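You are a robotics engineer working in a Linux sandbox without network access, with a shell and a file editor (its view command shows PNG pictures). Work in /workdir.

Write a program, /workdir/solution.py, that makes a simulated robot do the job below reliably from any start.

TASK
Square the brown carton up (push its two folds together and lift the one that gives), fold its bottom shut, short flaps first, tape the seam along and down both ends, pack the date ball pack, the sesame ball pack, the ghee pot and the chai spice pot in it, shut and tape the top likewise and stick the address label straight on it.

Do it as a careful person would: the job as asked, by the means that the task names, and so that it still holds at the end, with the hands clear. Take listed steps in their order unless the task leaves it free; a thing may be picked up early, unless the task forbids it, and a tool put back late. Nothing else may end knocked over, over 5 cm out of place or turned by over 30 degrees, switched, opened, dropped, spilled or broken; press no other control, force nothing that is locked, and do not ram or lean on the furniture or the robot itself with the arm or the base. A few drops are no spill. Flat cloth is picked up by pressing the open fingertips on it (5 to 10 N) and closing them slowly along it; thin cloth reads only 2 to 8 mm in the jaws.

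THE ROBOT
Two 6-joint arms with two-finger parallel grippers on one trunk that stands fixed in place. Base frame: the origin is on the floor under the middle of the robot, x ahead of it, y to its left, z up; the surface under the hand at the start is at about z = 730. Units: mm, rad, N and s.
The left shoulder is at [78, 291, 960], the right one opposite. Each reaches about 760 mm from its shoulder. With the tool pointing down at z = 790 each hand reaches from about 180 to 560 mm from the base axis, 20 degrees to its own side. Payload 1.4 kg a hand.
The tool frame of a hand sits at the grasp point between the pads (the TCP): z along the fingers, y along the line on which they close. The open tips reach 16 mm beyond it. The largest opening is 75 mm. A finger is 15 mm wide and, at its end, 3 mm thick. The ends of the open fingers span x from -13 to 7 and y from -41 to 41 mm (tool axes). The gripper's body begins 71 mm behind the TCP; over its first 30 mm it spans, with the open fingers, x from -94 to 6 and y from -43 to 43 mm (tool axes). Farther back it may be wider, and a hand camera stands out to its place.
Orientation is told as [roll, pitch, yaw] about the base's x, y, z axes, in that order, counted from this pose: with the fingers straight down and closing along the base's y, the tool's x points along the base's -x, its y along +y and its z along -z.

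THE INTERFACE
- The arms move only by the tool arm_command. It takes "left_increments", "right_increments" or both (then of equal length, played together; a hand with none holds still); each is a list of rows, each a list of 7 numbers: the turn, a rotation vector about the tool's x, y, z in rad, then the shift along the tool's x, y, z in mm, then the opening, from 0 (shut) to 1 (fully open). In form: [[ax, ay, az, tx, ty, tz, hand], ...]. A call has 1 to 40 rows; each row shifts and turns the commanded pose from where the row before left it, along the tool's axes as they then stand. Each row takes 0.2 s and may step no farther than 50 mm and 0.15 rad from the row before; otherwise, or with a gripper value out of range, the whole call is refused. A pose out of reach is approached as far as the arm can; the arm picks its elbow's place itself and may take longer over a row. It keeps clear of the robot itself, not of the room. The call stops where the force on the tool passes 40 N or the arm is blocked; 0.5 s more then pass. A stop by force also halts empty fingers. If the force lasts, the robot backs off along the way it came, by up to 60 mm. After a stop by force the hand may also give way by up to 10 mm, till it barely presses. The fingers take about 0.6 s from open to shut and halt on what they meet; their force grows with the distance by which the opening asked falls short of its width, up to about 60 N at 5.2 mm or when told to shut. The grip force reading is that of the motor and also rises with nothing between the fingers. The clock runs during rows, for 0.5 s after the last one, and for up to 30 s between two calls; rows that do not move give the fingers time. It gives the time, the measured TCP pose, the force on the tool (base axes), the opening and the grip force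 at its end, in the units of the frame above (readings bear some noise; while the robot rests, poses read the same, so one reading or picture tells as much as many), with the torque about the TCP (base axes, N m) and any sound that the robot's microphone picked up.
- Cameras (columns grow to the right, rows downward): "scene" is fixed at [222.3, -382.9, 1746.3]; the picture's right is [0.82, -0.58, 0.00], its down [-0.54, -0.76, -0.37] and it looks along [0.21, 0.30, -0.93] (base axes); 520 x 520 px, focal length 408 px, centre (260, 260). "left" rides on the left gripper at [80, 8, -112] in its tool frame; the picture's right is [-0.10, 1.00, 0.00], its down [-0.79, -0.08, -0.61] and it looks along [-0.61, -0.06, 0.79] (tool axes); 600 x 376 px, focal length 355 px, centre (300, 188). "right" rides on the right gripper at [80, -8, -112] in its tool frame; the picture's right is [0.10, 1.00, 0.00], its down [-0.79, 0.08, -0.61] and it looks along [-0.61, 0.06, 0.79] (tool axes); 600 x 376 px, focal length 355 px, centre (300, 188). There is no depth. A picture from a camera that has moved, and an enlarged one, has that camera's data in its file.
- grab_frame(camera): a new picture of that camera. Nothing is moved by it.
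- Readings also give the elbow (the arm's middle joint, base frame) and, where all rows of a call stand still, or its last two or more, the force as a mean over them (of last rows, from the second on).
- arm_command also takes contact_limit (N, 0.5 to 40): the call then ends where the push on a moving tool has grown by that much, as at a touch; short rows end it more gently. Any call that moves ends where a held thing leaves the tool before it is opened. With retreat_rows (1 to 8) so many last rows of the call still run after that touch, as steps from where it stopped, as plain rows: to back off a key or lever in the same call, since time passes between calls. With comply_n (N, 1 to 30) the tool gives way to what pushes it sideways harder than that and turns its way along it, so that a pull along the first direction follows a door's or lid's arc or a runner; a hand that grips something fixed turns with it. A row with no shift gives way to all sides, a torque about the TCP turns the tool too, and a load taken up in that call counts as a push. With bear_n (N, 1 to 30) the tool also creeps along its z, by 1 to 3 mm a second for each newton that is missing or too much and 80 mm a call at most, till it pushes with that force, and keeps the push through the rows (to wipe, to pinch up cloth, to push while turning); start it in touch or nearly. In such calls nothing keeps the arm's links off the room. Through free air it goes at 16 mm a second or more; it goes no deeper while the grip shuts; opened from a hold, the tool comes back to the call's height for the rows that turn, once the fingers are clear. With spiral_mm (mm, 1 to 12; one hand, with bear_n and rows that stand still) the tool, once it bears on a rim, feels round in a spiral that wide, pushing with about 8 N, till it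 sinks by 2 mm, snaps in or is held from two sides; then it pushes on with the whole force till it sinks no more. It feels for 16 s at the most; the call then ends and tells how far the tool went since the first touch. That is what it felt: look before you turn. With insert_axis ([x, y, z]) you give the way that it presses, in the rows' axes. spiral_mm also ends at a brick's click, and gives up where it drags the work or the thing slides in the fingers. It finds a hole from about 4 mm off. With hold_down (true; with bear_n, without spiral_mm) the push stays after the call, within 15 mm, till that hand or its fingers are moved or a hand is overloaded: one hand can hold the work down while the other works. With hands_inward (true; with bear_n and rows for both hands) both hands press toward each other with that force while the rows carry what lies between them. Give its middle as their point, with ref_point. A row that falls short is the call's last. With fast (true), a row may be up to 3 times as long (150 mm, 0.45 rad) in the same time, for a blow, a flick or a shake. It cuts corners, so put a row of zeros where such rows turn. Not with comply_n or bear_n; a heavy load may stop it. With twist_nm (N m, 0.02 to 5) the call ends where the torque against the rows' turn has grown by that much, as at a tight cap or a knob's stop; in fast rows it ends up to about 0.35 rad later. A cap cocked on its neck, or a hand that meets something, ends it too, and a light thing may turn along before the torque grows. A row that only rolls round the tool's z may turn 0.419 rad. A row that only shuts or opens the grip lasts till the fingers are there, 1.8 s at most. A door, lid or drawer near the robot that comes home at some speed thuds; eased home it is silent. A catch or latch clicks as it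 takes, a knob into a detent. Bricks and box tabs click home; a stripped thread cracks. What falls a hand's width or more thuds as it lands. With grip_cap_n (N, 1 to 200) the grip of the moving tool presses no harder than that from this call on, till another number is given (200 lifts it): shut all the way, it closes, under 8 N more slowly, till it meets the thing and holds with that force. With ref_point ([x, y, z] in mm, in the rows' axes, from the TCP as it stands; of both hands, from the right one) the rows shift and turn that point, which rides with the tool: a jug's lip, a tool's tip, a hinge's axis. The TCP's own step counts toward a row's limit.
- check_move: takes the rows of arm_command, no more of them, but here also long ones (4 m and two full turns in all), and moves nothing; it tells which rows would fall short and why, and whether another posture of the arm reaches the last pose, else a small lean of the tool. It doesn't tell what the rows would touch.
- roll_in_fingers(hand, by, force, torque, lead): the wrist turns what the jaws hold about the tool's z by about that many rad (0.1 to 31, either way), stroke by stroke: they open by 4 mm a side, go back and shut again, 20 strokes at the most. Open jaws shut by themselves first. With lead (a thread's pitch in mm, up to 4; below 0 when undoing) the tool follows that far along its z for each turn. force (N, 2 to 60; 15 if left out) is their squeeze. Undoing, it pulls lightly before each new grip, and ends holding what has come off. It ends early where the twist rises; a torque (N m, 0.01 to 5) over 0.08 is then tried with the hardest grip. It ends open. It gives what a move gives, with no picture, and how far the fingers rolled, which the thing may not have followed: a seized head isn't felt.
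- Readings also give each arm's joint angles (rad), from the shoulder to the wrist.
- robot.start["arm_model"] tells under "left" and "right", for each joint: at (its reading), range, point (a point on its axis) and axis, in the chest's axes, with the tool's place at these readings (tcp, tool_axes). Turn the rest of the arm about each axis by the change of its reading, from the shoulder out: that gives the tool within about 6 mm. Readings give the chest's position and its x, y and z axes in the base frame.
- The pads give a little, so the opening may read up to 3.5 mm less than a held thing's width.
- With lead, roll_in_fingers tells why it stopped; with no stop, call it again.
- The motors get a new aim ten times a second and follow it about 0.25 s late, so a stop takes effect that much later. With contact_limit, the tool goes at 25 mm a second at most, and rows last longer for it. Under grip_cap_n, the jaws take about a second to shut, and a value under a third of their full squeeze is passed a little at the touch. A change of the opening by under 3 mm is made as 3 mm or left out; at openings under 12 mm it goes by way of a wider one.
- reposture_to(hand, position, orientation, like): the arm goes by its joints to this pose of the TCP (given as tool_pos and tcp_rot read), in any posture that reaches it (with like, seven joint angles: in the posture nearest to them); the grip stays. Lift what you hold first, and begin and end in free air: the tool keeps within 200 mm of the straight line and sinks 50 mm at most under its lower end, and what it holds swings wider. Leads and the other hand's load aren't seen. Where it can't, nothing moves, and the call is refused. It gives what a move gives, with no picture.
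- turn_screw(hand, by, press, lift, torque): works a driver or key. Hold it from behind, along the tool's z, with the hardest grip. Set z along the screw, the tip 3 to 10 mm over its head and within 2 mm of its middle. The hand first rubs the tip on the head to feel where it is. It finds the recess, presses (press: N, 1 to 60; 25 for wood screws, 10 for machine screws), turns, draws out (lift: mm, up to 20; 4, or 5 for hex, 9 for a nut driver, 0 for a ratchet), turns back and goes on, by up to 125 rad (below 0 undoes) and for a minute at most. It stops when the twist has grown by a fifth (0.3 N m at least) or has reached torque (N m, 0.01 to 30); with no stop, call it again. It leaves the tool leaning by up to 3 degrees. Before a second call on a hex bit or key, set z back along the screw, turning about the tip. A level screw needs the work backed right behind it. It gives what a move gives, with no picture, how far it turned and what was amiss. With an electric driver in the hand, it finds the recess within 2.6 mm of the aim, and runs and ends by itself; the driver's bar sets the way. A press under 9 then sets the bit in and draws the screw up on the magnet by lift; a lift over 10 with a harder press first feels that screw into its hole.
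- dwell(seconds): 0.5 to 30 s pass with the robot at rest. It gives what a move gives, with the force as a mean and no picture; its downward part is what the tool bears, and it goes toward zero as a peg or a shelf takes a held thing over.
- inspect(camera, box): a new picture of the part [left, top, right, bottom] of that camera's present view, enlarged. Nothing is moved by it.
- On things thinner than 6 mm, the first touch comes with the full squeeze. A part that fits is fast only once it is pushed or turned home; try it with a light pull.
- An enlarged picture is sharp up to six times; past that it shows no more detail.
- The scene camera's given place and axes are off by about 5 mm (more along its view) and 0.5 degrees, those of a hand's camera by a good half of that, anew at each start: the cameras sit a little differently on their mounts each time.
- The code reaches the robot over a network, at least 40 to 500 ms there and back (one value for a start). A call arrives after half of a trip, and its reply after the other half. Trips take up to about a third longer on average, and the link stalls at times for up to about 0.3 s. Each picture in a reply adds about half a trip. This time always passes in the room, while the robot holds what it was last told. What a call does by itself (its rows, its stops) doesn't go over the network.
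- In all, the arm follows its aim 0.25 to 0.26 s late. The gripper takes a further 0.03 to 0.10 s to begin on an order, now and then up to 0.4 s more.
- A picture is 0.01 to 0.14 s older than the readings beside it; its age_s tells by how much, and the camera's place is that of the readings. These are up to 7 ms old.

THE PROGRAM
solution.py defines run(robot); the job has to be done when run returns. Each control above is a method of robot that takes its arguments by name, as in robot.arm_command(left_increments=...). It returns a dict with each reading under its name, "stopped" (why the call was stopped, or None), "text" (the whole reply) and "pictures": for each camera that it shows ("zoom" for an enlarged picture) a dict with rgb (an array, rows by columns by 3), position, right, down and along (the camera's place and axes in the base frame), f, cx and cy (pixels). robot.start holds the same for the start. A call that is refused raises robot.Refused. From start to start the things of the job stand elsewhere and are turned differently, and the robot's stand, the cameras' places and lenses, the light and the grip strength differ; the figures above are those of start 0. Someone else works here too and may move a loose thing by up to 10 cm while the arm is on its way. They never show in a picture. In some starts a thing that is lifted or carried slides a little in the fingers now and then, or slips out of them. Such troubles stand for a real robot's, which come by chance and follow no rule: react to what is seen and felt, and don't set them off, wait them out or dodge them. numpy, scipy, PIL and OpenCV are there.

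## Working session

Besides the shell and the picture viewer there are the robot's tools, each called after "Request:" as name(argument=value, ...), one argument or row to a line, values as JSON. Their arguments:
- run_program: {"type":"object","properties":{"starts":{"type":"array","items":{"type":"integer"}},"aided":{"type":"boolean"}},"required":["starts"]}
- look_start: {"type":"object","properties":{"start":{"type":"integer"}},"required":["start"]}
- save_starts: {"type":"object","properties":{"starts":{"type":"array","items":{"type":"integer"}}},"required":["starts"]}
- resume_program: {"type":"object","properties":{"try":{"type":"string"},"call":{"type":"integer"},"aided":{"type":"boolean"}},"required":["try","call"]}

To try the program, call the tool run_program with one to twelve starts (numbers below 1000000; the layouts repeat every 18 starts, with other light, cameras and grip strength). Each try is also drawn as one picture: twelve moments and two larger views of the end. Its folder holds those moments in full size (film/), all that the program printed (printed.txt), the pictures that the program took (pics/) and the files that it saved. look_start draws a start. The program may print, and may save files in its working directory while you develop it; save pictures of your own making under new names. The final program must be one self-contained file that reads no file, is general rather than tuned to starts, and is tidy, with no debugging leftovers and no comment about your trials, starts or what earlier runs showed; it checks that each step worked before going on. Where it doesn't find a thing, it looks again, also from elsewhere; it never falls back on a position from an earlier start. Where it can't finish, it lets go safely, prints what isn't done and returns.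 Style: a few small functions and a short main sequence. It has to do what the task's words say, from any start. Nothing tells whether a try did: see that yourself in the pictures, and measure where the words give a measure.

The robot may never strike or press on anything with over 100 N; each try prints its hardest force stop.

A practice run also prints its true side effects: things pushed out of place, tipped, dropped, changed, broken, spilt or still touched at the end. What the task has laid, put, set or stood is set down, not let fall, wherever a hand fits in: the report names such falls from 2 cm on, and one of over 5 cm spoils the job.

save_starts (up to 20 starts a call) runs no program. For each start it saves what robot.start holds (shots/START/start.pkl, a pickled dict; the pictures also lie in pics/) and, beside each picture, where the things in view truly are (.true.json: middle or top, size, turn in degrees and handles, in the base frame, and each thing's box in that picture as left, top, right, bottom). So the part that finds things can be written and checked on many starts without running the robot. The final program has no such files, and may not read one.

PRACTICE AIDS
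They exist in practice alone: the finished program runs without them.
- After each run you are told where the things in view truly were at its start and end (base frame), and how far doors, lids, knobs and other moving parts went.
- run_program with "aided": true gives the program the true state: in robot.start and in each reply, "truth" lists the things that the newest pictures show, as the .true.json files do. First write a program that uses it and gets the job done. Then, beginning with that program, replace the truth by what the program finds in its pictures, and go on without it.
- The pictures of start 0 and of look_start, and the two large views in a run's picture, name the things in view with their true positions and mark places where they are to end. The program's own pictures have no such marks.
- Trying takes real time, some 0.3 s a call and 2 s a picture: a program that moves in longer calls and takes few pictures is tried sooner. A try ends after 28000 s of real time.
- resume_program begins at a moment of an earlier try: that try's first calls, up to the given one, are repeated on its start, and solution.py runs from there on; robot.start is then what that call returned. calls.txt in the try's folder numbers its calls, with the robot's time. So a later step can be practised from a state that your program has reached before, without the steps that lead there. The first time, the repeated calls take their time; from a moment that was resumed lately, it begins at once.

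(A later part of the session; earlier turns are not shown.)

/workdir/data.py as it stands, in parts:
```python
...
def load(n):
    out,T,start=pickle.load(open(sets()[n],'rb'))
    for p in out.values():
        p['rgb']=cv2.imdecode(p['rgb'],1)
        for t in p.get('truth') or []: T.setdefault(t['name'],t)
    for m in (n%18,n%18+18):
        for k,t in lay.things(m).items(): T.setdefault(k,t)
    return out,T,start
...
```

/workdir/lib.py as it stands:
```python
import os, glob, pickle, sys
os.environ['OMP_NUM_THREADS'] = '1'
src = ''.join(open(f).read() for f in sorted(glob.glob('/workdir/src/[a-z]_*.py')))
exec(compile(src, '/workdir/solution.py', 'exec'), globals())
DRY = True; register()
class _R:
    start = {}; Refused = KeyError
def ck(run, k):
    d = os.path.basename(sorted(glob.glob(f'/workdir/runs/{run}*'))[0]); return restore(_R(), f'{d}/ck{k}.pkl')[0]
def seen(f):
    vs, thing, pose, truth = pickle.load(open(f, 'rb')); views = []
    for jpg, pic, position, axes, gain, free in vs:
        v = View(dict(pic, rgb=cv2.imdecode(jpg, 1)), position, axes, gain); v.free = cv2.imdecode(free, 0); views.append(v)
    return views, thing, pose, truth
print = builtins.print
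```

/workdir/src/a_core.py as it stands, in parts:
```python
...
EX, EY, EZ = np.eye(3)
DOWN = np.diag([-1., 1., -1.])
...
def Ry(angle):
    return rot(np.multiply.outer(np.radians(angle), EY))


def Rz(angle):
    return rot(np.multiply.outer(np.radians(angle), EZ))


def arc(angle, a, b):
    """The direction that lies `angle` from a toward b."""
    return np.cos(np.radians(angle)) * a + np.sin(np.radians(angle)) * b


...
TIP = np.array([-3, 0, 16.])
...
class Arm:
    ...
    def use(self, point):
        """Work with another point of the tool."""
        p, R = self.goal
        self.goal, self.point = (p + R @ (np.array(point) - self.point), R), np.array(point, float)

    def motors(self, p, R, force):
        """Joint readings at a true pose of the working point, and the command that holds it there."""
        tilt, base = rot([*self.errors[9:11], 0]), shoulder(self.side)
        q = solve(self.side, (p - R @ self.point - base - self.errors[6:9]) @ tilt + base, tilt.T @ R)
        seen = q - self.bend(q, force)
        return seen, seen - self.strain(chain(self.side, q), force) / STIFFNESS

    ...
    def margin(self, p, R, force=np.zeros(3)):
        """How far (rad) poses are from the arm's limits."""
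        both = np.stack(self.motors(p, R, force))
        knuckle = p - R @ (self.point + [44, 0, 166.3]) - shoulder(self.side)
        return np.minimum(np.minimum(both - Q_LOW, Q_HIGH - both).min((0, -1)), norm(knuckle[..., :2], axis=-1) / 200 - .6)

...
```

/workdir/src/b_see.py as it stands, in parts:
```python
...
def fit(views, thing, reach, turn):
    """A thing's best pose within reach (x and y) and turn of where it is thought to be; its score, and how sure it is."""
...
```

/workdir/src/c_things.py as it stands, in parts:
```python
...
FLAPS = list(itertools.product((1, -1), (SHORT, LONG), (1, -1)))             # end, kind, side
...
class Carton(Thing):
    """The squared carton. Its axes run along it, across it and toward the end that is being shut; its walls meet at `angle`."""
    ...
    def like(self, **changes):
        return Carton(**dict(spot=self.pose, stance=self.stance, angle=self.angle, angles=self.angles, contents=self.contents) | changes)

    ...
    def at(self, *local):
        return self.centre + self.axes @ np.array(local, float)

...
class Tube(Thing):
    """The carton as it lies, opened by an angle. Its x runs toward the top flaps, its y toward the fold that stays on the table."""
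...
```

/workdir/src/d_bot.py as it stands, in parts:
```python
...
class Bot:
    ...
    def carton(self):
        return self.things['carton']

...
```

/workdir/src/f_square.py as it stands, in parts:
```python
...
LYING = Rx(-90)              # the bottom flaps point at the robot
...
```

```bash
cd /workdir; cut -c1-170 runs/096_start0/log.txt | tail -n +4
```

```text
    226  l [269.4 -10.8 790. ] e [ 0.6 -1.2  0.1] [0. 0. 0.] F [-0.6  2.1  2.3] o 0.0
    227  r [ 418.6 -156.2  934. ] e [0.7 0.  1. ] [ 0.1 -0.1 -0.2] F [ 0.5  0.1 -1.1] o 52.8
    227  l [268.2  -9.7 789. ] e [-0.6 -0.1 -0.8] [0.2 0.2 0. ] F [-0.7  2.6  2.9] o 0.0
  see 230 carton sure 1.4 [ 405 -110  809  105] moved [ 0  2  0 -1]
  T 230  c[ 409 -118  809] d[-8 -2  0] r[-1  0  1] w92.3 up[-0 0 0 0] dn[? 0 ? -0]
    231  r [ 416.6 -154.3  933.5] e [ 0.  -0.3  0.5] [0.  0.  0.4] F [ 0.2  0.1 -0.8] o 52.8
    231  l [268.3  -4.9 788.6] e [-1.8 -0.3 -1.3] [-0.1 -0.   0. ] F [-1.1  3.9  3.3] o 0.0
    232  r [ 417.4 -154.   894.8] e [0.8 0.  1.9] [ 0.2 -0.2  0.3] F [ 0.3 -0.  -1.3] o 52.8
    plan r tilt 0 az 0 yaw 119 f [0. 0. 0.] trim [ 0.6  0.9  0.  -0.1 -0.   0. ]
  T 233  c[ 409 -118  809] d[-8 -2  0] r[-1  0  1] w92.3 up[-0 0 0 0] dn[? 0 ? -0]
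    234  r [ 414.9 -153.1  887.4] e [-1.7  0.9 -0.6] [0.  0.3 0.1] F [ 0.8 -0.1 -9.1] o 52.6
    plan r tilt 0 az 0 yaw 119 f [-0. -0. -8.] trim [ 0.4  0.9  0.1 -0.1  0.  -0. ]
  T 235  c[ 409 -118  808] d[-8 -2 -1] r[-1  0  1] w92.6 up[-0 0 0 0] dn[? 0 ? -0]
    236  r [ 415.  -151.5  886.8] e [-1.6  2.5 -1.2] [0.2 0.  0.1] F [  1.1  -0.3 -19.2] o 52.6
    plan r tilt 0 az 0 yaw 119 f [ -0.  -0. -18.] trim [ 0.1  1.  -0.1 -0.1  0.  -0. ]
  T 237  c[ 409 -117  808] d[-7 -2 -1] r[-1  0  1] w93.2 up[-0 0 0 0] dn[? 0 ? -0]
    238  l [277.4 -29.2 796.1] e [ 1.8 -4.3  7. ] [-1.6 -1.2 -0.6] F [ 0.1 -0.8 -0.2] o 0.0
    238  r [ 411.8 -143.2  885.8] e [-3.2  4.9 -2.1] [ 1.   0.9 -0.1] F [  1.5   0.1 -19.2] o 52.6
    239  l [277.  -28.5 792.2] e [ 1.4 -3.5  3.1] [-0.8 -0.8 -0.6] F [-0.   0.4  0.4] o 0.0
    239  r [ 411.9 -142.3  885.8] e [-3.2  5.9 -2.1] [ 1.   0.5 -0.1] F [  2.2  -0.6 -19.7] o 52.6
    240  l [277.7 -28.1 792.3] e [ 2.1 -3.1  3.2] [-0.8 -0.5 -0.2] F [-0.1  0.9  0.3] o 0.0
    240  r [ 412.6 -143.4  886. ] e [-2.4  4.8 -2. ] [0.8 0.4 0. ] F [  2.7  -1.1 -20.1] o 52.6
    241  l [274.4 -24.9 787.9] e [-1.2  0.1 -1.2] [ 0.2  0.2 -0.2] F [0.1 1.  0.9] o 0.0
    241  r [ 413.4 -146.2  886.5] e [-1.6  1.9 -1.5] [ 0.5  0.2 -0. ] F [  3.   -1.4 -20.3] o 52.6
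    plan l tilt 56 az -94 yaw -164 f [ 0.6 -2.2 -0.1] trim [-0.3 -0.1  1.1  0.3  0.1  0.1]
    plan r tilt 0 az 0 yaw 119 f [ -0.2   0.9 -18. ] trim [-1.1  1.   0.5 -0.2  0.5 -0.2]
  T 242  c[ 407 -113  808] d[-3 -2 -1] r[-2  0  1] w96.4 up[2 0 0 0] dn[? 0 ? -0]
    243  l [281.2 -34.2 789.8] e [2.3 1.8 1.1] [ 0.1 -0.6  0.7] F [ 0.9 -1.9 -0. ] o 0.0
    243  r [ 413.7 -147.4  886.6] e [-1.4  0.8 -1.4] [0.3 0.1 0. ] F [  2.9  -0.7 -20.4] o 52.6
    plan l tilt 56 az -94 yaw -164 f [ 2.1 -4.  -0.2] trim [-0.2  0.2  0.7  0.4  0.   0. ]
    plan r tilt 0 az 0 yaw 119 f [ -0.5   1.7 -18. ] trim [-1.2  1.2  0.2 -0.2  0.6 -0.2]
  T 244  c[ 408 -113  808] d[-3 -2 -1] r[-2  0  1] w96.0 up[6 0 0 0] dn[? 0 ? -0]
    245  l [284.5 -38.8 777.4] e [ -0.    7.3 -10.9] [2.7 1.5 1.6] F [ 1.2 -0.6  2.8] o 0.0
    245  r [ 415.1 -150.9  887.1] e [ 0.1 -2.7 -0.9] [-0.4 -0.1  0.1] F [  2.8  -0.7 -20.3] o 52.6
    246  l [284.1 -39.7 779.1] e [-0.3  6.4 -9.2] [2.  1.3 1.3] F [ 1.  -0.9  3.7] o 0.0
    246  r [ 415.  -151.   886.4] e [-0.1 -2.8 -1.6] [-0.5 -0.   0.1] F [  2.5  -0.4 -19.8] o 52.6
    247  l [283.5 -40.6 780.3] e [-1.   5.4 -8. ] [1.6 1.  0.8] F [ 0.9 -1.2  4.3] o 0.0
    247  r [ 414.8 -148.9  886.9] e [-0.3 -0.7 -1.1] [-0.5 -0.   0.3] F [  2.6  -0.2 -20.3] o 52.6
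    248  l [282.7 -41.8 783.1] e [-1.7  4.3 -5.2] [0.9 0.8 0.3] F [ 1.3 -2.7  3.4] o 0.0
    248  r [ 415.2 -150.8  886.4] e [ 0.2 -2.7 -1.6] [-0.5  0.1  0.1] F [  2.4   0.1 -19.8] o 52.6
    plan l tilt 63 az -94 yaw -167 f [ 2.9 -3.4 -0.1] trim [ 0.2 -0.8  0.  -0.3 -0.5 -0.1]
    plan r tilt 0 az 0 yaw 119 f [ -0.4   1.6 -18. ] trim [-0.8  1.4 -0.3 -0.3  0.4 -0.1]
  T 249  c[ 409 -115  808] d[-6 -3 -1] r[-1  0  1] w94.9 up[12 0 0 0] dn[? 0 ? -0]
    250  l [287.1 -50.5 783.9] e [-4.9  4.3 -4.1] [ 0.5  1.2 -0.1] F [ 2.7 -4.   2.1] o 0.0
    250  r [ 417.3 -149.6  886.3] e [ 2.2 -1.4 -1.7] [-0.3 -0.2  0.3] F [  2.2   0.1 -19.5] o 52.6
    251  l [288.6 -51.4 784. ] e [-3.4  3.4 -4. ] [0.7 1.1 0.1] F [ 3.  -4.7  2. ] o 0.0
    251  r [ 416.5 -148.3  886.3] e [ 1.4 -0.1 -1.7] [-0.3 -0.2  0.3] F [  2.1   0.3 -19.6] o 52.6
    252  l [290.9 -54.4 784.9] e [-1.1  0.4 -3. ] [ 0.4  0.7 -0.2] F [ 3.2 -4.1  2.6] o 0.0
    252  r [ 417.4 -148.6  886.3] e [ 2.3 -0.5 -1.7] [-0.3 -0.3  0.3] F [  1.8   0.4 -19.4] o 52.6
    plan l tilt 63 az -94 yaw -167 f [ 3.5 -2.8 -0.1] trim [ 0.5 -1.2 -0.8 -0.5 -0.3 -0.1]
    plan r tilt 0 az 0 yaw 119 f [ -0.4   1.4 -18. ] trim [-0.7  0.8  0.3 -0.3  0.2  0. ]
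  T 253  c[ 411 -117  807] d[-8 -5 -1] r[-2  0  2] w97.3 up[25 0 0 -1] dn[? 0 ? -0]
    254  l [297.8 -59.5 785.7] e [-3.4  2.2 -1.9] [0.6 0.9 0.1] F [ 4.  -4.3  2.4] o 0.0
    254  r [ 417.7 -149.2  886.3] e [ 2.7 -1.  -1.7] [-0.2 -0.3  0.2] F [  1.6   0.4 -19.2] o 52.6
    255  l [299.5 -60.8 786.7] e [-1.7  1.  -0.9] [ 0.3  0.6 -0.1] F [ 4.4 -4.9  2.3] o 0.0
    255  r [ 417.6 -148.4  886.3] e [ 2.5 -0.2 -1.7] [-0.2 -0.4  0.2] F [  1.4   0.5 -19.1] o 52.6
    plan l tilt 63 az -94 yaw -167 f [ 4.  -2.  -0.1] trim [ 0.4 -0.6 -1.3 -0.7 -0.3 -0.2]
    plan r tilt 0 az 0 yaw 119 f [ -0.3   1.1 -18. ] trim [-0.5  0.4  0.8 -0.3  0.2  0.1]
  T 256  c[ 412 -117  807] d[-8 -5 -1] r[-2  0  2] w97.4 up[38 0 0 -3] dn[? 0 ? -0]
    257  l [307.3 -66.  784.4] e [-4.3  0.7 -3. ] [ 0.   1.2 -1.1] F [ 6.4 -5.7  0.5] o 0.0
    257  r [ 419.3 -152.5  886.5] e [ 4.2 -4.3 -1.5] [-0.8 -1.   0. ] F [  0.8   0.8 -18.5] o 52.6
    258  l [308.  -67.1 784.8] e [-3.6 -0.4 -2.5] [ 0.   0.7 -0.7] F [ 6.5 -4.9  1. ] o 0.0
    258  r [ 418.3 -150.4  886.4] e [ 3.3 -2.2 -1.6] [-0.7 -0.9  0.3] F [  0.2   1.2 -18.5] o 52.6
    259  l [308.9 -66.9 784.8] e [-2.7 -0.2 -2.5] [ 0.1  0.4 -0.5] F [ 6.4 -4.2  1.3] o 0.0
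    259  r [ 418.7 -150.2  886.4] e [ 3.7 -2.  -1.6] [-0.6 -1.   0.2] F [ -0.4   1.6 -18.3] o 52.6
    260  l [309.1 -66.6 785.1] e [-2.4  0.1 -2.3] [ 0.3  0.3 -0.4] F [ 6.6 -3.9  1.5] o 0.0
    260  r [ 418.2 -149.8  886.6] e [ 3.2 -1.6 -1.4] [-0.3 -0.8  0. ] F [ -0.8   1.9 -18.1] o 52.6
    plan l tilt 63 az -83 yaw -163 f [ 4.4 -1.1 -0.1] trim [ 0.4 -1.8 -1.3 -0.8  0.1 -0.2]
    plan r tilt 0 az 0 yaw 119 f [ -0.2   0.8 -18. ] trim [ 0.1  0.7 -0.4 -0.  -0.3  0.2]
  T 261  c[ 414 -120  808] d[-11  -6  -1] r[-2  0  1] w96.8 up[49 0 0 -5] dn[? 0 ? -0]
    262  l [325.4 -66.4 788.3] e [2.6 3.  1.1] [ 0.7 -0.4  1.4] F [ 5.6 -3.7  2.2] o 0.0
    262  r [ 423.6 -147.5  885.2] e [ 8.6  0.7 -2.8] [ 0.2 -1.5 -0.7] F [ -1.4   1.9 -16.8] o 52.6
    263  l [325.5 -66.9 788.2] e [2.7 2.4 1. ] [ 0.1 -0.5  0.8] F [ 5.8 -5.   1.2] o 0.0
    263  r [ 422.4 -147.9  884.5] e [ 7.3  0.3 -3.4] [ 0.2 -1.3 -0.4] F [ -2.2   2.1 -16.1] o 52.4
    264  l [325.1 -67.4 787.8] e [2.3 2.  0.6] [ 0.1 -0.6  0.4] F [ 6.  -6.1  0.3] o 0.0
    264  r [ 422.2 -147.6  884.8] e [ 7.1  0.6 -3.2] [ 0.4 -1.6 -0.3] F [ -2.8   2.1 -15.6] o 52.4
    265  l [325.  -68.  787.7] e [2.2 1.3 0.5] [ 0.  -0.3  0.4] F [ 6.1 -6.8 -0.1] o 0.0
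    265  r [ 421.8 -147.9  885.1] e [ 6.7  0.3 -2.8] [ 0.3 -1.3 -0.3] F [ -3.4   2.2 -15.3] o 52.4
    plan l tilt 63 az -83 yaw -170 f [ 4.5 -0.2 -0. ] trim [ 0.9 -0.7 -2.4 -0.8 -0.3 -0.1]
    plan r tilt 0 az 0 yaw 119 f [ -0.1   0.5 -18. ] trim [ 1.1 -0.1  0.4  0.5 -0.5  0.1]
  T 266  c[ 425 -126  806] d[-20 -15  -3] r[-4 -1 -5] w102.3 up[50 0 0 -12] dn[? 0 ? -0]
  crease felt 6.298701176947833
    267  l [322.8 -68.2 786. ] e [ 0.   1.1 -1.1] [0.3 0.3 0.3] F [-0.1 -0.2  0.2] o 0.0
    268  l [272.   -5.7 787.9] e [ 1.8 -1.  -1.9] [ 0.2 -0.   0. ] F [-0.4  2.1  2. ] o 0.0
    269  r [ 414.  -147.6  886. ] e [-1.1  0.5 -2. ] [-0.   0.  -0.2] F [-0.2  0.   0.6] o 52.8
    270  r [ 412.3 -148.1  935.1] e [-2.8  0.  -2.8] [-0.1  0.4 -0.2] F [-0.1  0.1  0.8] o 52.8
    271  l [305.1 324.  969.6] e [ 1.4 -1.6 -0.4] [-0.  -0.4  0. ] F [-0.1  0.2  0.3] o 0.0
    273  r [ -34.2 -527.   971. ] e [-2.4  0.2  1. ] [-0.  0. -0.] F [ 0.2 -0.1 -0.7] o 52.8
#6 crease the left short flap @222 t581 cpu 7 m 0.14 s -3l[323 -69 787] g 22 
  T 274 s6 c[ 415 -146  809] d[-37  -1   0] r[ 0  0 -5] w91.7 up[24 ? ? ?] dn[1 ? ? ?]
END 7 @ 274
```

```bash
cd /workdir; cat src/b_see.py src/c_things.py
```

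```text
# ---------------------------------------------------------------- fitting shapes to pictures

TINTS = dict(wood=(114, 83, 57), white=(107, 101, 98), cream=(108, 100, 82), purple=(91, 50, 59), orange=(122, 62, 17),
             green=(53, 96, 51), red=(128, 40, 32), slate=(62, 66, 72))


def shares(rgb):
    rgb = np.float32(rgb) + 1
    return rgb / rgb.sum(-1, keepdims=True)


def blur(image, sigma):
    return cv2.GaussianBlur(image, (0, 0), sigma)


def white_balance(picture):
    """The gains that give the table top its own colour."""
    view = View(picture, picture['position'], camera_axes(picture))
    colours = shares(view.sample(picture['rgb'], grid(range(300, 700, 8), range(-500, 500, 8), [TABLE]).T[None])[0])
    colours = colours[colours[:, 0] - colours[:, 2] > .13]
    return shares(TINTS['wood']) / np.median(colours, 0) if len(colours) > 50 else 1


class View:
    """A picture with its camera's true place. What the arms' balls and these boxes cover is left out."""

    def __init__(self, picture, position, axes, gain=1, balls=np.zeros((0, 4)), boxes=()):
        self.picture, self.position, self.axes, self.f, self.gain = picture, position, axes, picture['f'], gain
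        self.middle = np.array([picture['cx'], picture['cy']]) - .5
        self.free, self.blurred = np.ones(picture['rgb'].shape[:2], np.uint8), {}
        for corners, _ in solid_faces(boxes):
            cv2.fillConvexPoly(self.free, np.int32(self.project(corners)), 0)
        for (u, v), depth, r in zip(self.project(balls[:, :3]), (balls[:, :3] - position) @ axes[:, 2], balls[:, 3]):
            if depth > 1.4 * r:
                cv2.circle(self.free, (int(u), int(v)), int(self.f * (r + 2) / depth), 0, -1)

    def project(self, points):
        local = (points - self.position) @ self.axes
        return self.middle + self.f * local[..., :2] / np.maximum(local[..., 2:], 1)

    def scale(self, point):
        """Pixels to the mm."""
        return self.f / max((point - self.position) @ self.axes[:, 2], 80)

    def sample(self, image, points):
        pixels = np.float32(self.project(points))
        return cv2.remap(image, pixels[..., 0], pixels[..., 1], cv2.INTER_CUBIC)

    def evidence(self):
        """Maps of edges in eight directions, then of each tint."""
        rgb = np.float32(self.picture['rgb'])
        y, x = np.mgrid[-7:8, -7:8]
        slopes = []
        for angle in np.arange(8) * 22.5:
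            along, across = arc(angle, x, y), arc(angle, y, -x)
            kernel = across * np.exp(-across ** 2 / 2 - along ** 2 / 14)
            slopes.append(norm(cv2.filter2D(np.log(rgb + 8), -1, kernel / (kernel * across).sum()), axis=-1))
        busy = .012 + 2 * blur(np.max(slopes, 0), 3)
        edges = [np.clip((slopes[k] - slopes[k - 4]) / busy, 0, .7) - .08 for k in range(8)]
        colour, tints = shares(blur(rgb, .8) * self.gain) - 1 / 3, []
        for tint in shares(list(TINTS.values())) - 1 / 3:
            depth = np.clip(colour @ tint / (tint @ tint), 1, 1.35)         # colours deepen in shadow
            tints.append(np.exp(-((colour - depth[..., None] * tint) ** 2).sum(-1) / .004) - .1)
        return [layer * self.free for layer in edges + tints]

    def evidence_at(self, points, ways, layers, sigma):
        """The evidence for edges that run these ways through the points, or for a tint (layers from 8 on)."""
        if sigma not in self.blurred:
            self.blurred[sigma] = np.pad([blur(layer, sigma) for layer in self.evidence], ((0, 0), (1, 1), (1, 1)))
        maps, pixels = self.blurred[sigma], self.project(points)
        du, dv = np.moveaxis(self.project(points + ways) - pixels, -1, 0)
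        layers = np.where(layers < 8, np.rint(np.arctan2(dv, du) * 8 / np.pi).astype(int) % 8, layers)
        u, v = np.moveaxis(np.clip(np.rint(pixels) + 1, 0, np.array(maps.shape[:0:-1]) - 1).astype(int), -1, 0)
        return maps[layers, v, u]


def rectangle(centre, a, b):
    return np.array([centre + i * np.array(a) + j * np.array(b) for i, j in ((1, 1), (1, -1), (-1, -1), (-1, 1))], float)


def disc(centre, radius):
    return centre + radius * Rz(np.arange(0, 360, 20.))[:, :, 0]


def solid_faces(boxes, tint=None):
    sides = [(centre, (R * half).T) for centre, half, R in boxes]
    return [(rectangle(centre + s * side[k], side[k - 1], side[k - 2]), tint) for centre, side in sides for k in range(3) for s in (1, -1)]


def samples(faces, spacing):
    """Points on the faces' edges with their directions, and points on tinted faces; with the map to look each up in."""
    found = []
    for corners, tint in faces:
        middle = corners.mean(0)
        for a, b in zip(corners, np.roll(corners, 1, 0)):
            count = int(norm(b - a) / spacing) + 1
            for i in range(count):
                p = a + (i + .5) / count * (b - a)
                found.append([*p, *unit(b - a), 0])
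                if tint:
                    found.append([*(middle + (.85, .6, .75, .35)[len(found) // 2 % 4] * (p - middle)), *EX, 8 + list(TINTS).index(tint)])
    found = np.array(found)
    return found[:, :3], found[:, 3:6], found[:, 6].astype(int)


def visible(points, eye, boxes):
    free = np.ones(len(points), bool)
    for centre, half, R in boxes:
        start, ray = (points - centre) @ R, unit(eye - points) @ R + 1e-9
        ends = (np.array([[-1], [1]])[..., None] * np.maximum(half - 1.5, .2) - start) / ray
        free &= np.maximum(ends.min(0).max(1), 4) > ends.max(0).min(1)
    return free


def placed(boxes, pose):
    turn = Rz(pose[3])
    return [(pose[:3] + turn @ centre, half, turn @ R) for centre, half, R in boxes]


class Judge:
    """Scores poses (x, y, z, yaw) of a shape, by those of its samples that the views show at a pose nearby."""

    def __init__(self, views, faces, solids, pose, step):
        size = np.ptp(np.vstack([corners for corners, _ in faces]), axis=0).max()
        points, ways, layers = samples(faces, min(size / 5, 3 + 2.5 * step))
        at, self.parts = points @ Rz(pose[3]).T + pose[:3], []
        for view in views:
            seen = visible(at, view.position, placed(solids, pose))
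            sigma = 2 ** np.rint(np.log2(max(.45 * step * view.scale(pose[:3]), .5)))
            self.parts.append((view, points[seen], ways[seen], layers[seen], sigma))
        self.tinted = np.concatenate([part[3] for part in self.parts]) >= 8

    def evidence(self, poses):
        turns = Rz(poses[:, 3]).transpose(0, 2, 1)
        return np.hstack([view.evidence_at(points @ turns + poses[:, None, :3], ways @ turns, layers, sigma)
                          for view, points, ways, layers, sigma in self.parts])

    def scores(self, poses):
        """A wrong tint counts more than a missing edge."""
        batches = map(self.evidence, np.array_split(poses, len(poses) // 1500 + 1))
        return np.concatenate([found.sum(1) + 3 * np.minimum(found[:, self.tinted], 0).sum(1) for found in batches])

    def sureness(self, pose):
        """Over 1 where both the edges and the tints are found well enough."""
        found = self.evidence(pose[None])[0]
        shown = np.concatenate([view.sample(view.free, points[None] @ Rz(pose[3]).T + pose[:3])[0] for view, points, *_ in self.parts])
        return min(found[kind].sum() / max(shown[kind].sum(), .45 * kind.sum() / len(self.parts)) / enough
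                   for kind, enough in ((~self.tinted, .12), (self.tinted, .2)) if kind.any())


def fit(views, thing, reach, turn):
    """A thing's best pose within reach (x and y) and turn of where it is thought to be; its score, and how sure it is."""
    radius = max(norm(corners[:, :2], axis=1).max() for corners, _ in thing.faces)
    stride = np.array([1, 1, 0, min(57 / radius, turn)])
    step = first = 4 if np.max(reach) < 30 else 8 if np.max(reach) < 200 else 12
    spans = np.ceil([*np.broadcast_to(reach, 2), 0, turn] / np.maximum(stride * step, 1e-9))
    best, moves = thing.pose[None], grid(*(np.arange(-n, n + 1) for n in spans)).T
    while step > .4:
        judge = Judge(views, thing.faces, thing.solids, best[0], step)
        for _ in range(1 if step == first else 3):
            poses = np.unique((best[:, None] + moves * stride * step).reshape(-1, 4).round(2), axis=0)
            best = poses[np.argsort(-judge.scores(poses))[:int(8 * min(step, 5) ** 2)]]
        moves, step = grid((-1, 0, 1), (-1, 0, 1), (0,), (-1, 0, 1)).T, step / 2
    return best[0], judge.scores(best[:1])[0], judge.sureness(best[0])


# ---------------------------------------------------------------- the things

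TABLE = 730
WALLS = (112, 76.5)          # from the carton's middle to its end walls and to its long walls
HINGES = (48, 52)            # and to the creases of its short and its long flaps
FLAP = 74
SHORT, LONG = 0, 1
FLAPS = list(itertools.product((1, -1), (SHORT, LONG), (1, -1)))             # end, kind, side
FLAT = 2                     # the angle between the flat carton's walls
HALF_HEIGHT = 54             # of the shut carton


class Thing:
    """A loose thing: the boxes that it fills and the faces that it is known by, in its own frame."""

    def __init__(self, name, z, solids, faces, turn=30, mass=0, heavy=(0, 0, 0)):
        self.name, self.solids, self.faces, self.turn = name, solids, faces, turn
        self.pose, self.mass, self.heavy = np.array([500, -130, z, 0.]), mass, np.array(heavy, float)

    @property
    def centre(self):
        return self.pose[:3]

    @property
    def axes(self):
        return Rz(self.pose[3])

    @property
    def size(self):
        return 2 * self.solids[0][1]

    def boxes(self):
        return placed(self.solids, self.pose)

    def corners(self):
        return np.vstack([corners for corners, _ in self.faces]) @ Rz(self.pose[3]).T + self.centre

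    def balls(self):
        found = []
        for centre, half, _ in self.solids:
            r = min(*half, 18)
            found += [(*(centre + p), r + 2) for p in grid(*(np.linspace(r - h, h - r, int((h - r) / 15 + 1.9)) for h in half)).T]
        return np.array(found)


class Carton(Thing):
    """The squared carton. Its axes run along it, across it and toward the end that is being shut; its walls meet at `angle`."""

    name, turn = 'carton', 30

    def __init__(self, spot, stance, angle, angles, contents=()):
        self.stance, self.angle, self.angles, self.contents = stance, angle, dict(angles), list(contents)
        low = min(corners[:, 2].min() for corners, _ in self.faces) - 2.5 * abs(stance[2, 1])
        self.pose = np.array([*spot[:2], TABLE - low, spot[-1]])

    def like(self, **changes):
        return Carton(**dict(spot=self.pose, stance=self.stance, angle=self.angle, angles=self.angles, contents=self.contents) | changes)

    @property
    def axes(self):
        return Rz(self.pose[3]) @ self.stance

    @property
    def solids(self):
        return self.plates()

    @property
    def faces(self):
        return [plate_face(plate) for plate in self.solids]

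    def at(self, *local):
        return self.centre + self.axes @ np.array(local, float)

    def flap(self, kind, side, angle, end=1, axes=None):
        """From the middle to a flap's crease, the way the flap points, and its outward normal."""
        x, y, z = (self.axes if axes is None else axes).T
        middle, out = side * np.array([(x, arc(self.angle - 90, x, y)), (arc(self.angle, x, y), y)][kind])
        return WALLS[kind] * middle + HINGES[kind] * end * z, arc(angle, end * z, -out), arc(angle, out, end * z)

    def plate(self, end, kind, side, angle):
        crease, along, normal = self.flap(kind, side, angle, end, self.stance)
        return box(crease + FLAP / 2 * along, (FLAP, (146, 218)[kind], 4), frame(along, normal))

    def plates(self, angles=()):
        walls = []
        for kind, side in itertools.product((SHORT, LONG), (1, -1)):
            crease, up, out = self.flap(kind, side, 0, 1, self.stance)
            walls.append(box(crease - HINGES[kind] * up, (2 * HINGES[kind], 2 * WALLS[1 - kind], 4), frame(up, out)))
        return walls + [self.plate(*flap, angle) for flap, angle in {**self.angles, **dict(angles)}.items()]

    def boxes(self, angles=()):
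        return placed(self.contents + self.plates(angles), self.pose)


def plate_face(plate):
    centre, half, R = plate
    return rectangle(centre, half[0] * R[:, 0], half[1] * R[:, 1]), None


class Tube(Thing):
    """The carton as it lies, opened by an angle. Its x runs toward the top flaps, its y toward the fold that stays on the table."""

    def __init__(self, angle):
        folds = np.cumsum([(0, 186, -8), -222 * EY, 152 * arc(angle, -EY, EZ) + 3 * EZ, 222 * EY], 0)
        solids = [box((a + b) / 2, (249, norm(b - a) - 3, 4), frame(EX, np.cross(EX, unit(b - a)))) for a, b in zip(folds, np.roll(folds, 1, 0))]
        faces = [plate_face((centre, half * [k, 1, 1], R)) for centre, half, R in solids for k in (1, .4)]
        super().__init__('carton', TABLE + 10, solids, faces, 40)
        self.angle = angle


def flat_carton():
    carton = Tube(FLAT)
    slots = [rectangle((87.5 * side, 35, 0), 37 * EX, 3 * EY) for side in (1, -1)]
    carton.faces = [(face, None) for face in (rectangle(0 * EZ, 125 * EX, 182.5 * EY), rectangle(0 * EZ, 50 * EX, 186 * EY), *slots, *slots)]
    carton.solids = [box((0, 0, -5), (249, 372, 10))]
    return carton


def ball_pack(name, tint):
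    solids = [box((0, 0, 0), (135, 42, 38))]
    return Thing(name, TABLE + 31, solids, solid_faces(solids, tint) + [(rectangle(19 * EZ, 64.5 * EX, 18.5 * EY), None)], 90, .09)


def pot(name, tint, height, mass):
    return Thing(name, TABLE + 12 + height / 2, [box((0, 0, 0), (50, 50, height))], [(disc(height / 2 * EZ, 24), tint)], 0, mass)


def tape_gun():
    """Its x runs from the handle to the roller, its y toward the roll."""
    solids = [box((-90, -16.5, 2), (126, 21, 33)), box((35, 8, 0), (106, 106, 50)), box((112, -32, 0), (60, 40, 50))]
    discs = [(disc((35.5, 8.5, 24), 55), None), (disc((35.5, 8.5, 24), 38), 'red'), (disc((141.5, -51, 25), 12), None)]
    return Thing('tape gun', TABLE + 29, solids, solid_faces(solids[:1], 'red') + discs, 50, .5, (20, 0, 0))


def address_label():
    """It lies on its feeder, and its end toward -x overhangs."""
    feeder, label = box((30.5, 0, -39), (109, 118, 72)), box((0, 0, -1), (114, 76, 2))
    return Thing('label', TABLE + 75, [feeder, label], solid_faces([feeder], 'slate') + [(rectangle(0 * EZ, 57 * EX, 38 * EY), 'white')], 45)


def leaflet():
    up, back = Ry(30)[:, 2], Ry(30)[:, 0]
    return Thing('leaflet', TABLE, [box(152 * up + 10 * back, (20, 420, 304), Ry(30))], [(rectangle(152 * up, 210 * EY, 152 * up), 'white')], 15)


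def order_board():
    solids = [box((0, 0, 0), (170, 270, 12))]
    return Thing('board', TABLE + 6, solids, solid_faces(solids), 90)
```

```bash
cd /workdir; cat > t.py <<E
from lib import *
for d in sorted(glob.glob('runs/095_start*'))[:8]:
  for f in sorted(glob.glob(d+'/see*.pkl'),key=lambda s:int(s.split('see')[-1][:-4])):
    thing,pose,truth=pickle.load(open(f,'rb'))[1:]
    if not isinstance(thing,Carton) or abs(thing.stance[2,2])>.5: continue
    views=seen(f)[0]
    w=[t['now'] for t in truth if t['name'] in('brown carton left wall','brown carton right wall')]
    sc=[]
    A=range(81,100,3)
    for a in A:
        s=thing.like(angle=a,spot=pose); sc.append(fit(views,s,10,2)[1])
    print(f[9:],len(views),w[:1],A[np.argmax(sc)],np.round(sc-np.max(sc)).astype(int), thing.angles[1,0,1],thing.angles[1,0,-1],flush=True)
E
timeout 570 python3 t.py
```

```text
start0/see209.pkl 3 [92.3] 93 [-132 -124 -104  -24    0  -87 -114] 0 0
start0/see221.pkl 1 [] 93 [-100  -94  -81  -48    0  -72  -98] 0 0
start0/see230.pkl 3 [92.3] 93 [-86 -72 -63 -43   0 -63 -85] 0 0
start0/see275.pkl 3 [92.9] 93 [-67 -57 -35 -27   0 -27 -48] 0 0
start0/see282.pkl 3 [92.9] 93 [-26 -16 -15 -17   0 -23 -18] 0 0
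start0/see327.pkl 3 [92.2] 93 [-147  -64  -59   -2    0  -69 -143] 36 0
start0/see347.pkl 3 [86.4] 81 [  0 -30 -37 -60 -51 -56 -39] 36 0
start0/see354.pkl 3 [86.4] 81 [  0 -20 -17 -49 -42 -44 -46] 36 0
start0/see373.pkl 3 [87.9] 87 [-11  -6   0  -7  -9 -33 -52] 36 0
start12/see166.pkl 3 [87.0] 87 [-112  -81    0  -49 -117 -117 -113] 0 0
start12/see179.pkl 1 [] 87 [-27 -28   0 -24 -37 -48 -60] 0 0
start12/see189.pkl 3 [87.0] 87 [-19 -12   0 -13 -30 -45 -62] 0 0
start12/see233.pkl 3 [86.2] 87 [-77 -45   0 -36 -51 -66 -74] 36 0
start12/see271.pkl 3 [84.4] 84 [ -88    0  -35  -61  -81  -82 -104] 36 36
start15/see192.pkl 3 [88.4] 87 [-87 -50   0 -15 -46 -56 -83] 0 0
start15/see204.pkl 1 [] 87 [-41 -34   0  -3 -16 -17 -16] 0 0
start15/see214.pkl 3 [88.4] 87 [-63 -26   0 -23 -26 -36 -64] 0 0
start15/see250.pkl 3 [87.5] 87 [-50 -31   0 -51 -55 -61 -73] 36 0
start15/see276.pkl 3 [85.3] 87 [-33  -7   0 -74 -80 -73 -63] 36 36
start16/see259.pkl 3 [85.9] 87 [ -94  -46    0  -57  -67 -109 -120] 0 0
start16/see271.pkl 1 [] 87 [-29 -26   0 -26 -32 -32 -30] 0 0
start16/see280.pkl 3 [85.9] 81 [  0  -2  -4 -23 -18 -17 -22] 0 0
start16/see322.pkl 3 [86.0] 87 [ -4  -5   0 -21 -34 -55 -81] 36 0
start16/see343.pkl 3 [85.9] 81 [   0  -43  -35  -60  -81  -86 -104] 36 0
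start16/see362.pkl 3 [85.9] 81 [   0  -23  -21  -42  -64  -87 -112] 36 0
start3/see203.pkl 3 [85.0] 84 [-58   0 -24 -63 -80 -78 -95] 0 0
start3/see218.pkl 1 [] 87 [-27  -9   0 -18 -26 -28 -38] 0 0
start3/see228.pkl 3 [85.0] 84 [-13   0 -10 -25 -32 -38 -37] 0 0
start3/see269.pkl 3 [86.9] 87 [-143 -113    0  -43 -108 -117 -146] 36 0
start3/see276.pkl 3 [86.9] 87 [-63 -44   0 -45 -55 -65 -77] 36 0
start3/see308.pkl 3 [82.5] 84 [-15   0 -54 -71 -79 -71 -84] 36 36
start3/see630.pkl 1 [] 96 [-39 -31 -22  -5  -6   0 -34] 0 0
start3/see643.pkl 3 [87.4] 93 [-86 -81 -38  -6   0 -32 -83] 0 0
start4/see196.pkl 3 [85.1] 87 [ -83  -26    0  -46  -55  -74 -122] 0 0
start4/see207.pkl 1 [] 90 [-28 -10  -4   0 -29 -57 -77] 0 0
start4/see217.pkl 3 [85.1] 87 [-47  -2   0 -15 -30 -57 -72] 0 0
start4/see254.pkl 3 [86.2] 87 [-46 -17   0 -33 -33 -38 -43] 36 0
start4/see283.pkl 3 [84.7] 84 [-87   0 -22 -66 -74 -89 -99] 36 36
start5/see162.pkl 3 [87.6] 87 [-36 -44   0 -48 -74 -67 -60] 0 0
start5/see176.pkl 1 [] 87 [-49 -34   0 -16 -23 -37 -57] 0 0
start5/see186.pkl 3 [87.6] 87 [-51 -35   0 -11 -17 -15 -44] 0 0
start5/see228.pkl 3 [86.6] 87 [-26 -36   0 -25 -31 -49 -68] 36 0
start5/see259.pkl 3 [85.7] 87 [-82 -51   0 -56 -67 -91 -92] 36 36
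start9/see192.pkl 3 [84.1] 84 [ -51    0  -47  -71  -84  -96 -119] 0 0
start9/see204.pkl 1 [] 84 [-108    0  -60 -116 -119 -129 -135] 0 0
start9/see214.pkl 3 [84.1] 84 [-104    0  -62  -97 -113 -116 -121] 0 0
start9/see255.pkl 3 [86.2] 87 [-122  -52    0  -28  -84  -86 -110] 0 0
start9/see262.pkl 3 [86.2] 87 [-146  -63    0  -42  -92 -104 -147] 0 0
start9/see301.pkl 3 [86.2] 87 [-102  -60    0  -58  -73 -103 -130] 36 0
start9/see331.pkl 3 [84.3] 84 [ -81    0  -47  -86 -108  -95 -118] 36 36
```

```bash
cd /workdir; grep -A9 'see 214' runs/095_start9/log.txt | cut -c1-200; for s in 3 4 5 9 12 15; do echo == $s; grep -E '^  T .* s[678] ' runs/095_start$s/log.txt | cut -c1-120; done; for s in 1 13 14; do echo == $s; grep -E '^  T .* s[678] ' runs/093_start$s/log.txt | cut -c1-120; done; cat > t.py <<E
from lib import *
views,thing,pose,truth=seen('runs/095_start0/see126.pkl')
for a in range(60,98,3):
    t=Tube(a); t.pose=pose; r=fit(views,t,70,20)
    middle = t.centre + t.axes @ (75 * EY + 76 * arc(t.angle, -EY, EZ))
    c=Carton([*middle[:2], t.pose[3] + 90], LYING, a, dict.fromkeys(FLAPS, 0)); q=fit(views,c,50,10)
    print(a,r[0],round(r[1]),q[0],round(q[1]))
E
python3 t.py
```

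```text
  see 214 carton sure 1.8 [ 429 -145  809  107] moved [1 0 0 0]
  T 214  c[ 428 -143  809] d[2 0 0] r[2 0 0] w84.1 up[0 -0 0 0] dn[? -0 ? 0]
  crease felt 0.022063220096465004
  FAILED #6 @240 the finger has missed the flap ['crease_short_flap:1381']
    240  l [ 349.1 -108.2  791.1] e [ 3.8 -1.2  4. ] [-0.6 -1.1  0.7] F [0.1 2.7 2.1] o 0.0
    240  r [ 442.9 -181.1  887.8] e [ 2.4  1.2 -0.1] [ 0.1 -0.4  0.1] F [ -1.    2.8 -19.6] o 52.5
  T 241 f240 c[ 434 -140  809] d[ 4 -7  0] r[1 0 0] w87.6 up[78 -0 0 0] dn[? -0 ? 0]
Trouble while trying to crease the left short flap: the finger has missed the flap
  see 255 carton sure 2.0 [ 458 -149  809  102] moved [29 -4  0 -6]
  T 255  c[ 458 -150  809] d[-1  0  0] r[1 0 0] w86.2 up[44 -0 -0 0] dn[? -0 ? 0]
== 3
== 4
== 5
== 9
== 12
== 15
== 1
== 13
== 14
60 [ 360.5 -142.   740.    -0.2] 166 [ 409.9 -105.   798.8   89.6] 181
63 [ 409.  -149.5  740.    -0. ] 172 [ 408.9 -110.   800.7   89.8] 191
66 [ 407.5 -161.5  740.    -0.5] 190 [ 408.4 -114.9  802.4   89.3] 193
69 [ 407.  -169.5  740.    -0.5] 199 [ 407.4 -119.7  803.9   88.7] 196
72 [ 406.5 -177.5  740.    -0.6] 188 [ 401.  -123.5  805.3   89.5] 188
75 [ 406.5 -186.5  740.    -0.1] 170 [ 400.5 -128.2  806.4   89.6] 186
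78 [ 405.  -193.   740.    -1.4] 173 [ 404.6 -133.8  807.3   90. ] 174
81 [ 404.5 -203.5  740.    -0.3] 174 [ 404.6 -138.9  808.1   89.6] 181
84 [ 404.  -211.5  740.    -0.2] 189 [ 402.1 -142.9  808.6   89.6] 197
87 [ 399.5 -219.5  740.    -0.2] 181 [ 401.7 -147.   808.9   89.2] 194
90 [ 396.5 -225.   740.    -1.7] 183 [ 401.7 -151.   809.    89.5] 186
93 [ 398.5 -234.5  740.    -0.3] 181 [ 403.2 -155.   808.9   89.6] 189
96 [ 398.5 -242.5  740.    -0.3] 178 [ 401.8 -158.6  808.6   89.5] 187
```

```bash
cd /workdir; cat > t.py <<E
from lib import *
for run in ('095_start16','095_start0','095_start3','095_start9'):
  bot=ck(run,7); carton=bot.carton; holder=bot.left; holder.use(TIP); print(run,carton.pose)
  for x in (45,70):
    top=carton.at(x,-79,0)
    for tilt in range(12,48,6):
        turns=Rz(np.arange(-180,180,15))@Ry(-tilt)@DOWN; o=f'  x{x} tilt {tilt}'
        for f in (12,18):
            P=np.broadcast_to(top,(len(turns),3)); m=holder.margin(P,turns,-f*EZ); k=m.argmax(); g=abs(np.subtract(*holder.motors(top,turns[k],-f*EZ))).max()
            o+=f' | f{f} m {m[k]:.2f} give {g:.2f}'
        print(o)
E
python3 t.py
```

```text
095_start16 [ 417.  -272.   809.    96.6]
  x45 tilt 12 | f12 m -0.19 give 0.07 | f18 m -0.19 give 0.11
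  x45 tilt 18 | f12 m -0.19 give 0.08 | f18 m -0.19 give 0.12
  x45 tilt 24 | f12 m -0.19 give 0.08 | f18 m -0.19 give 0.12
  x45 tilt 30 | f12 m -0.19 give 0.11 | f18 m -0.19 give 0.16
  x45 tilt 36 | f12 m 0.07 give 0.14 | f18 m 0.07 give 0.20
  x45 tilt 42 | f12 m 0.51 give 0.16 | f18 m 0.51 give 0.25
  x70 tilt 12 | f12 m -0.19 give 0.07 | f18 m -0.19 give 0.11
  x70 tilt 18 | f12 m -0.19 give 0.08 | f18 m -0.19 give 0.12
  x70 tilt 24 | f12 m -0.19 give 0.08 | f18 m -0.19 give 0.12
  x70 tilt 30 | f12 m -0.19 give 0.10 | f18 m -0.19 give 0.16
  x70 tilt 36 | f12 m 0.44 give 0.13 | f18 m 0.44 give 0.20
  x70 tilt 42 | f12 m 0.71 give 0.16 | f18 m 0.72 give 0.25
095_start0 [ 436.5 -203.   809.   112.1]
  x45 tilt 12 | f12 m -0.19 give 0.07 | f18 m -0.19 give 0.11
  x45 tilt 18 | f12 m -0.19 give 0.08 | f18 m -0.19 give 0.12
  x45 tilt 24 | f12 m -0.19 give 0.08 | f18 m -0.19 give 0.12
  x45 tilt 30 | f12 m 0.15 give 0.11 | f18 m 0.15 give 0.16
  x45 tilt 36 | f12 m 0.54 give 0.14 | f18 m 0.54 give 0.21
  x45 tilt 42 | f12 m 0.79 give 0.17 | f18 m 0.79 give 0.25
  x70 tilt 12 | f12 m -0.19 give 0.07 | f18 m -0.19 give 0.11
  x70 tilt 18 | f12 m -0.19 give 0.08 | f18 m -0.19 give 0.12
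  x70 tilt 24 | f12 m 0.02 give 0.08 | f18 m 0.03 give 0.12
  x70 tilt 30 | f12 m 0.49 give 0.11 | f18 m 0.49 give 0.16
  x70 tilt 36 | f12 m 0.76 give 0.14 | f18 m 0.69 give 0.21
  x70 tilt 42 | f12 m 0.96 give 0.17 | f18 m 0.87 give 0.25
095_start3 [ 385. -214.  809.  123.]
  x45 tilt 12 | f12 m -0.18 give 0.07 | f18 m -0.18 give 0.11
  x45 tilt 18 | f12 m -0.18 give 0.08 | f18 m -0.18 give 0.12
  x45 tilt 24 | f12 m 0.17 give 0.08 | f18 m 0.17 give 0.12
  x45 tilt 30 | f12 m 0.56 give 0.11 | f18 m 0.56 give 0.16
  x45 tilt 36 | f12 m 0.81 give 0.14 | f18 m 0.78 give 0.21
  x45 tilt 42 | f12 m 1.01 give 0.17 | f18 m 0.95 give 0.25
  x70 tilt 12 | f12 m -0.18 give 0.07 | f18 m -0.18 give 0.11
  x70 tilt 18 | f12 m 0.08 give 0.08 | f18 m 0.08 give 0.12
  x70 tilt 24 | f12 m 0.52 give 0.08 | f18 m 0.49 give 0.12
  x70 tilt 30 | f12 m 0.74 give 0.11 | f18 m 0.68 give 0.16
  x70 tilt 36 | f12 m 0.92 give 0.14 | f18 m 0.85 give 0.21
  x70 tilt 42 | f12 m 1.10 give 0.17 | f18 m 1.01 give 0.25
095_start9 [ 457.  -148.5  809.   101.7]
  x45 tilt 12 | f12 m -0.19 give 0.07 | f18 m -0.19 give 0.11
  x45 tilt 18 | f12 m -0.19 give 0.08 | f18 m -0.19 give 0.12
  x45 tilt 24 | f12 m 0.23 give 0.08 | f18 m 0.23 give 0.12
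  x45 tilt 30 | f12 m 0.59 give 0.11 | f18 m 0.59 give 0.16
  x45 tilt 36 | f12 m 0.83 give 0.14 | f18 m 0.79 give 0.21
  x45 tilt 42 | f12 m 1.03 give 0.17 | f18 m 0.96 give 0.25
  x70 tilt 12 | f12 m -0.19 give 0.07 | f18 m -0.19 give 0.11
  x70 tilt 18 | f12 m 0.06 give 0.08 | f18 m 0.06 give 0.12
  x70 tilt 24 | f12 m 0.51 give 0.08 | f18 m 0.49 give 0.12
  x70 tilt 30 | f12 m 0.74 give 0.11 | f18 m 0.68 give 0.16
  x70 tilt 36 | f12 m 0.92 give 0.14 | f18 m 0.85 give 0.21
  x70 tilt 42 | f12 m 1.10 give 0.17 | f18 m 1.01 give 0.25
```

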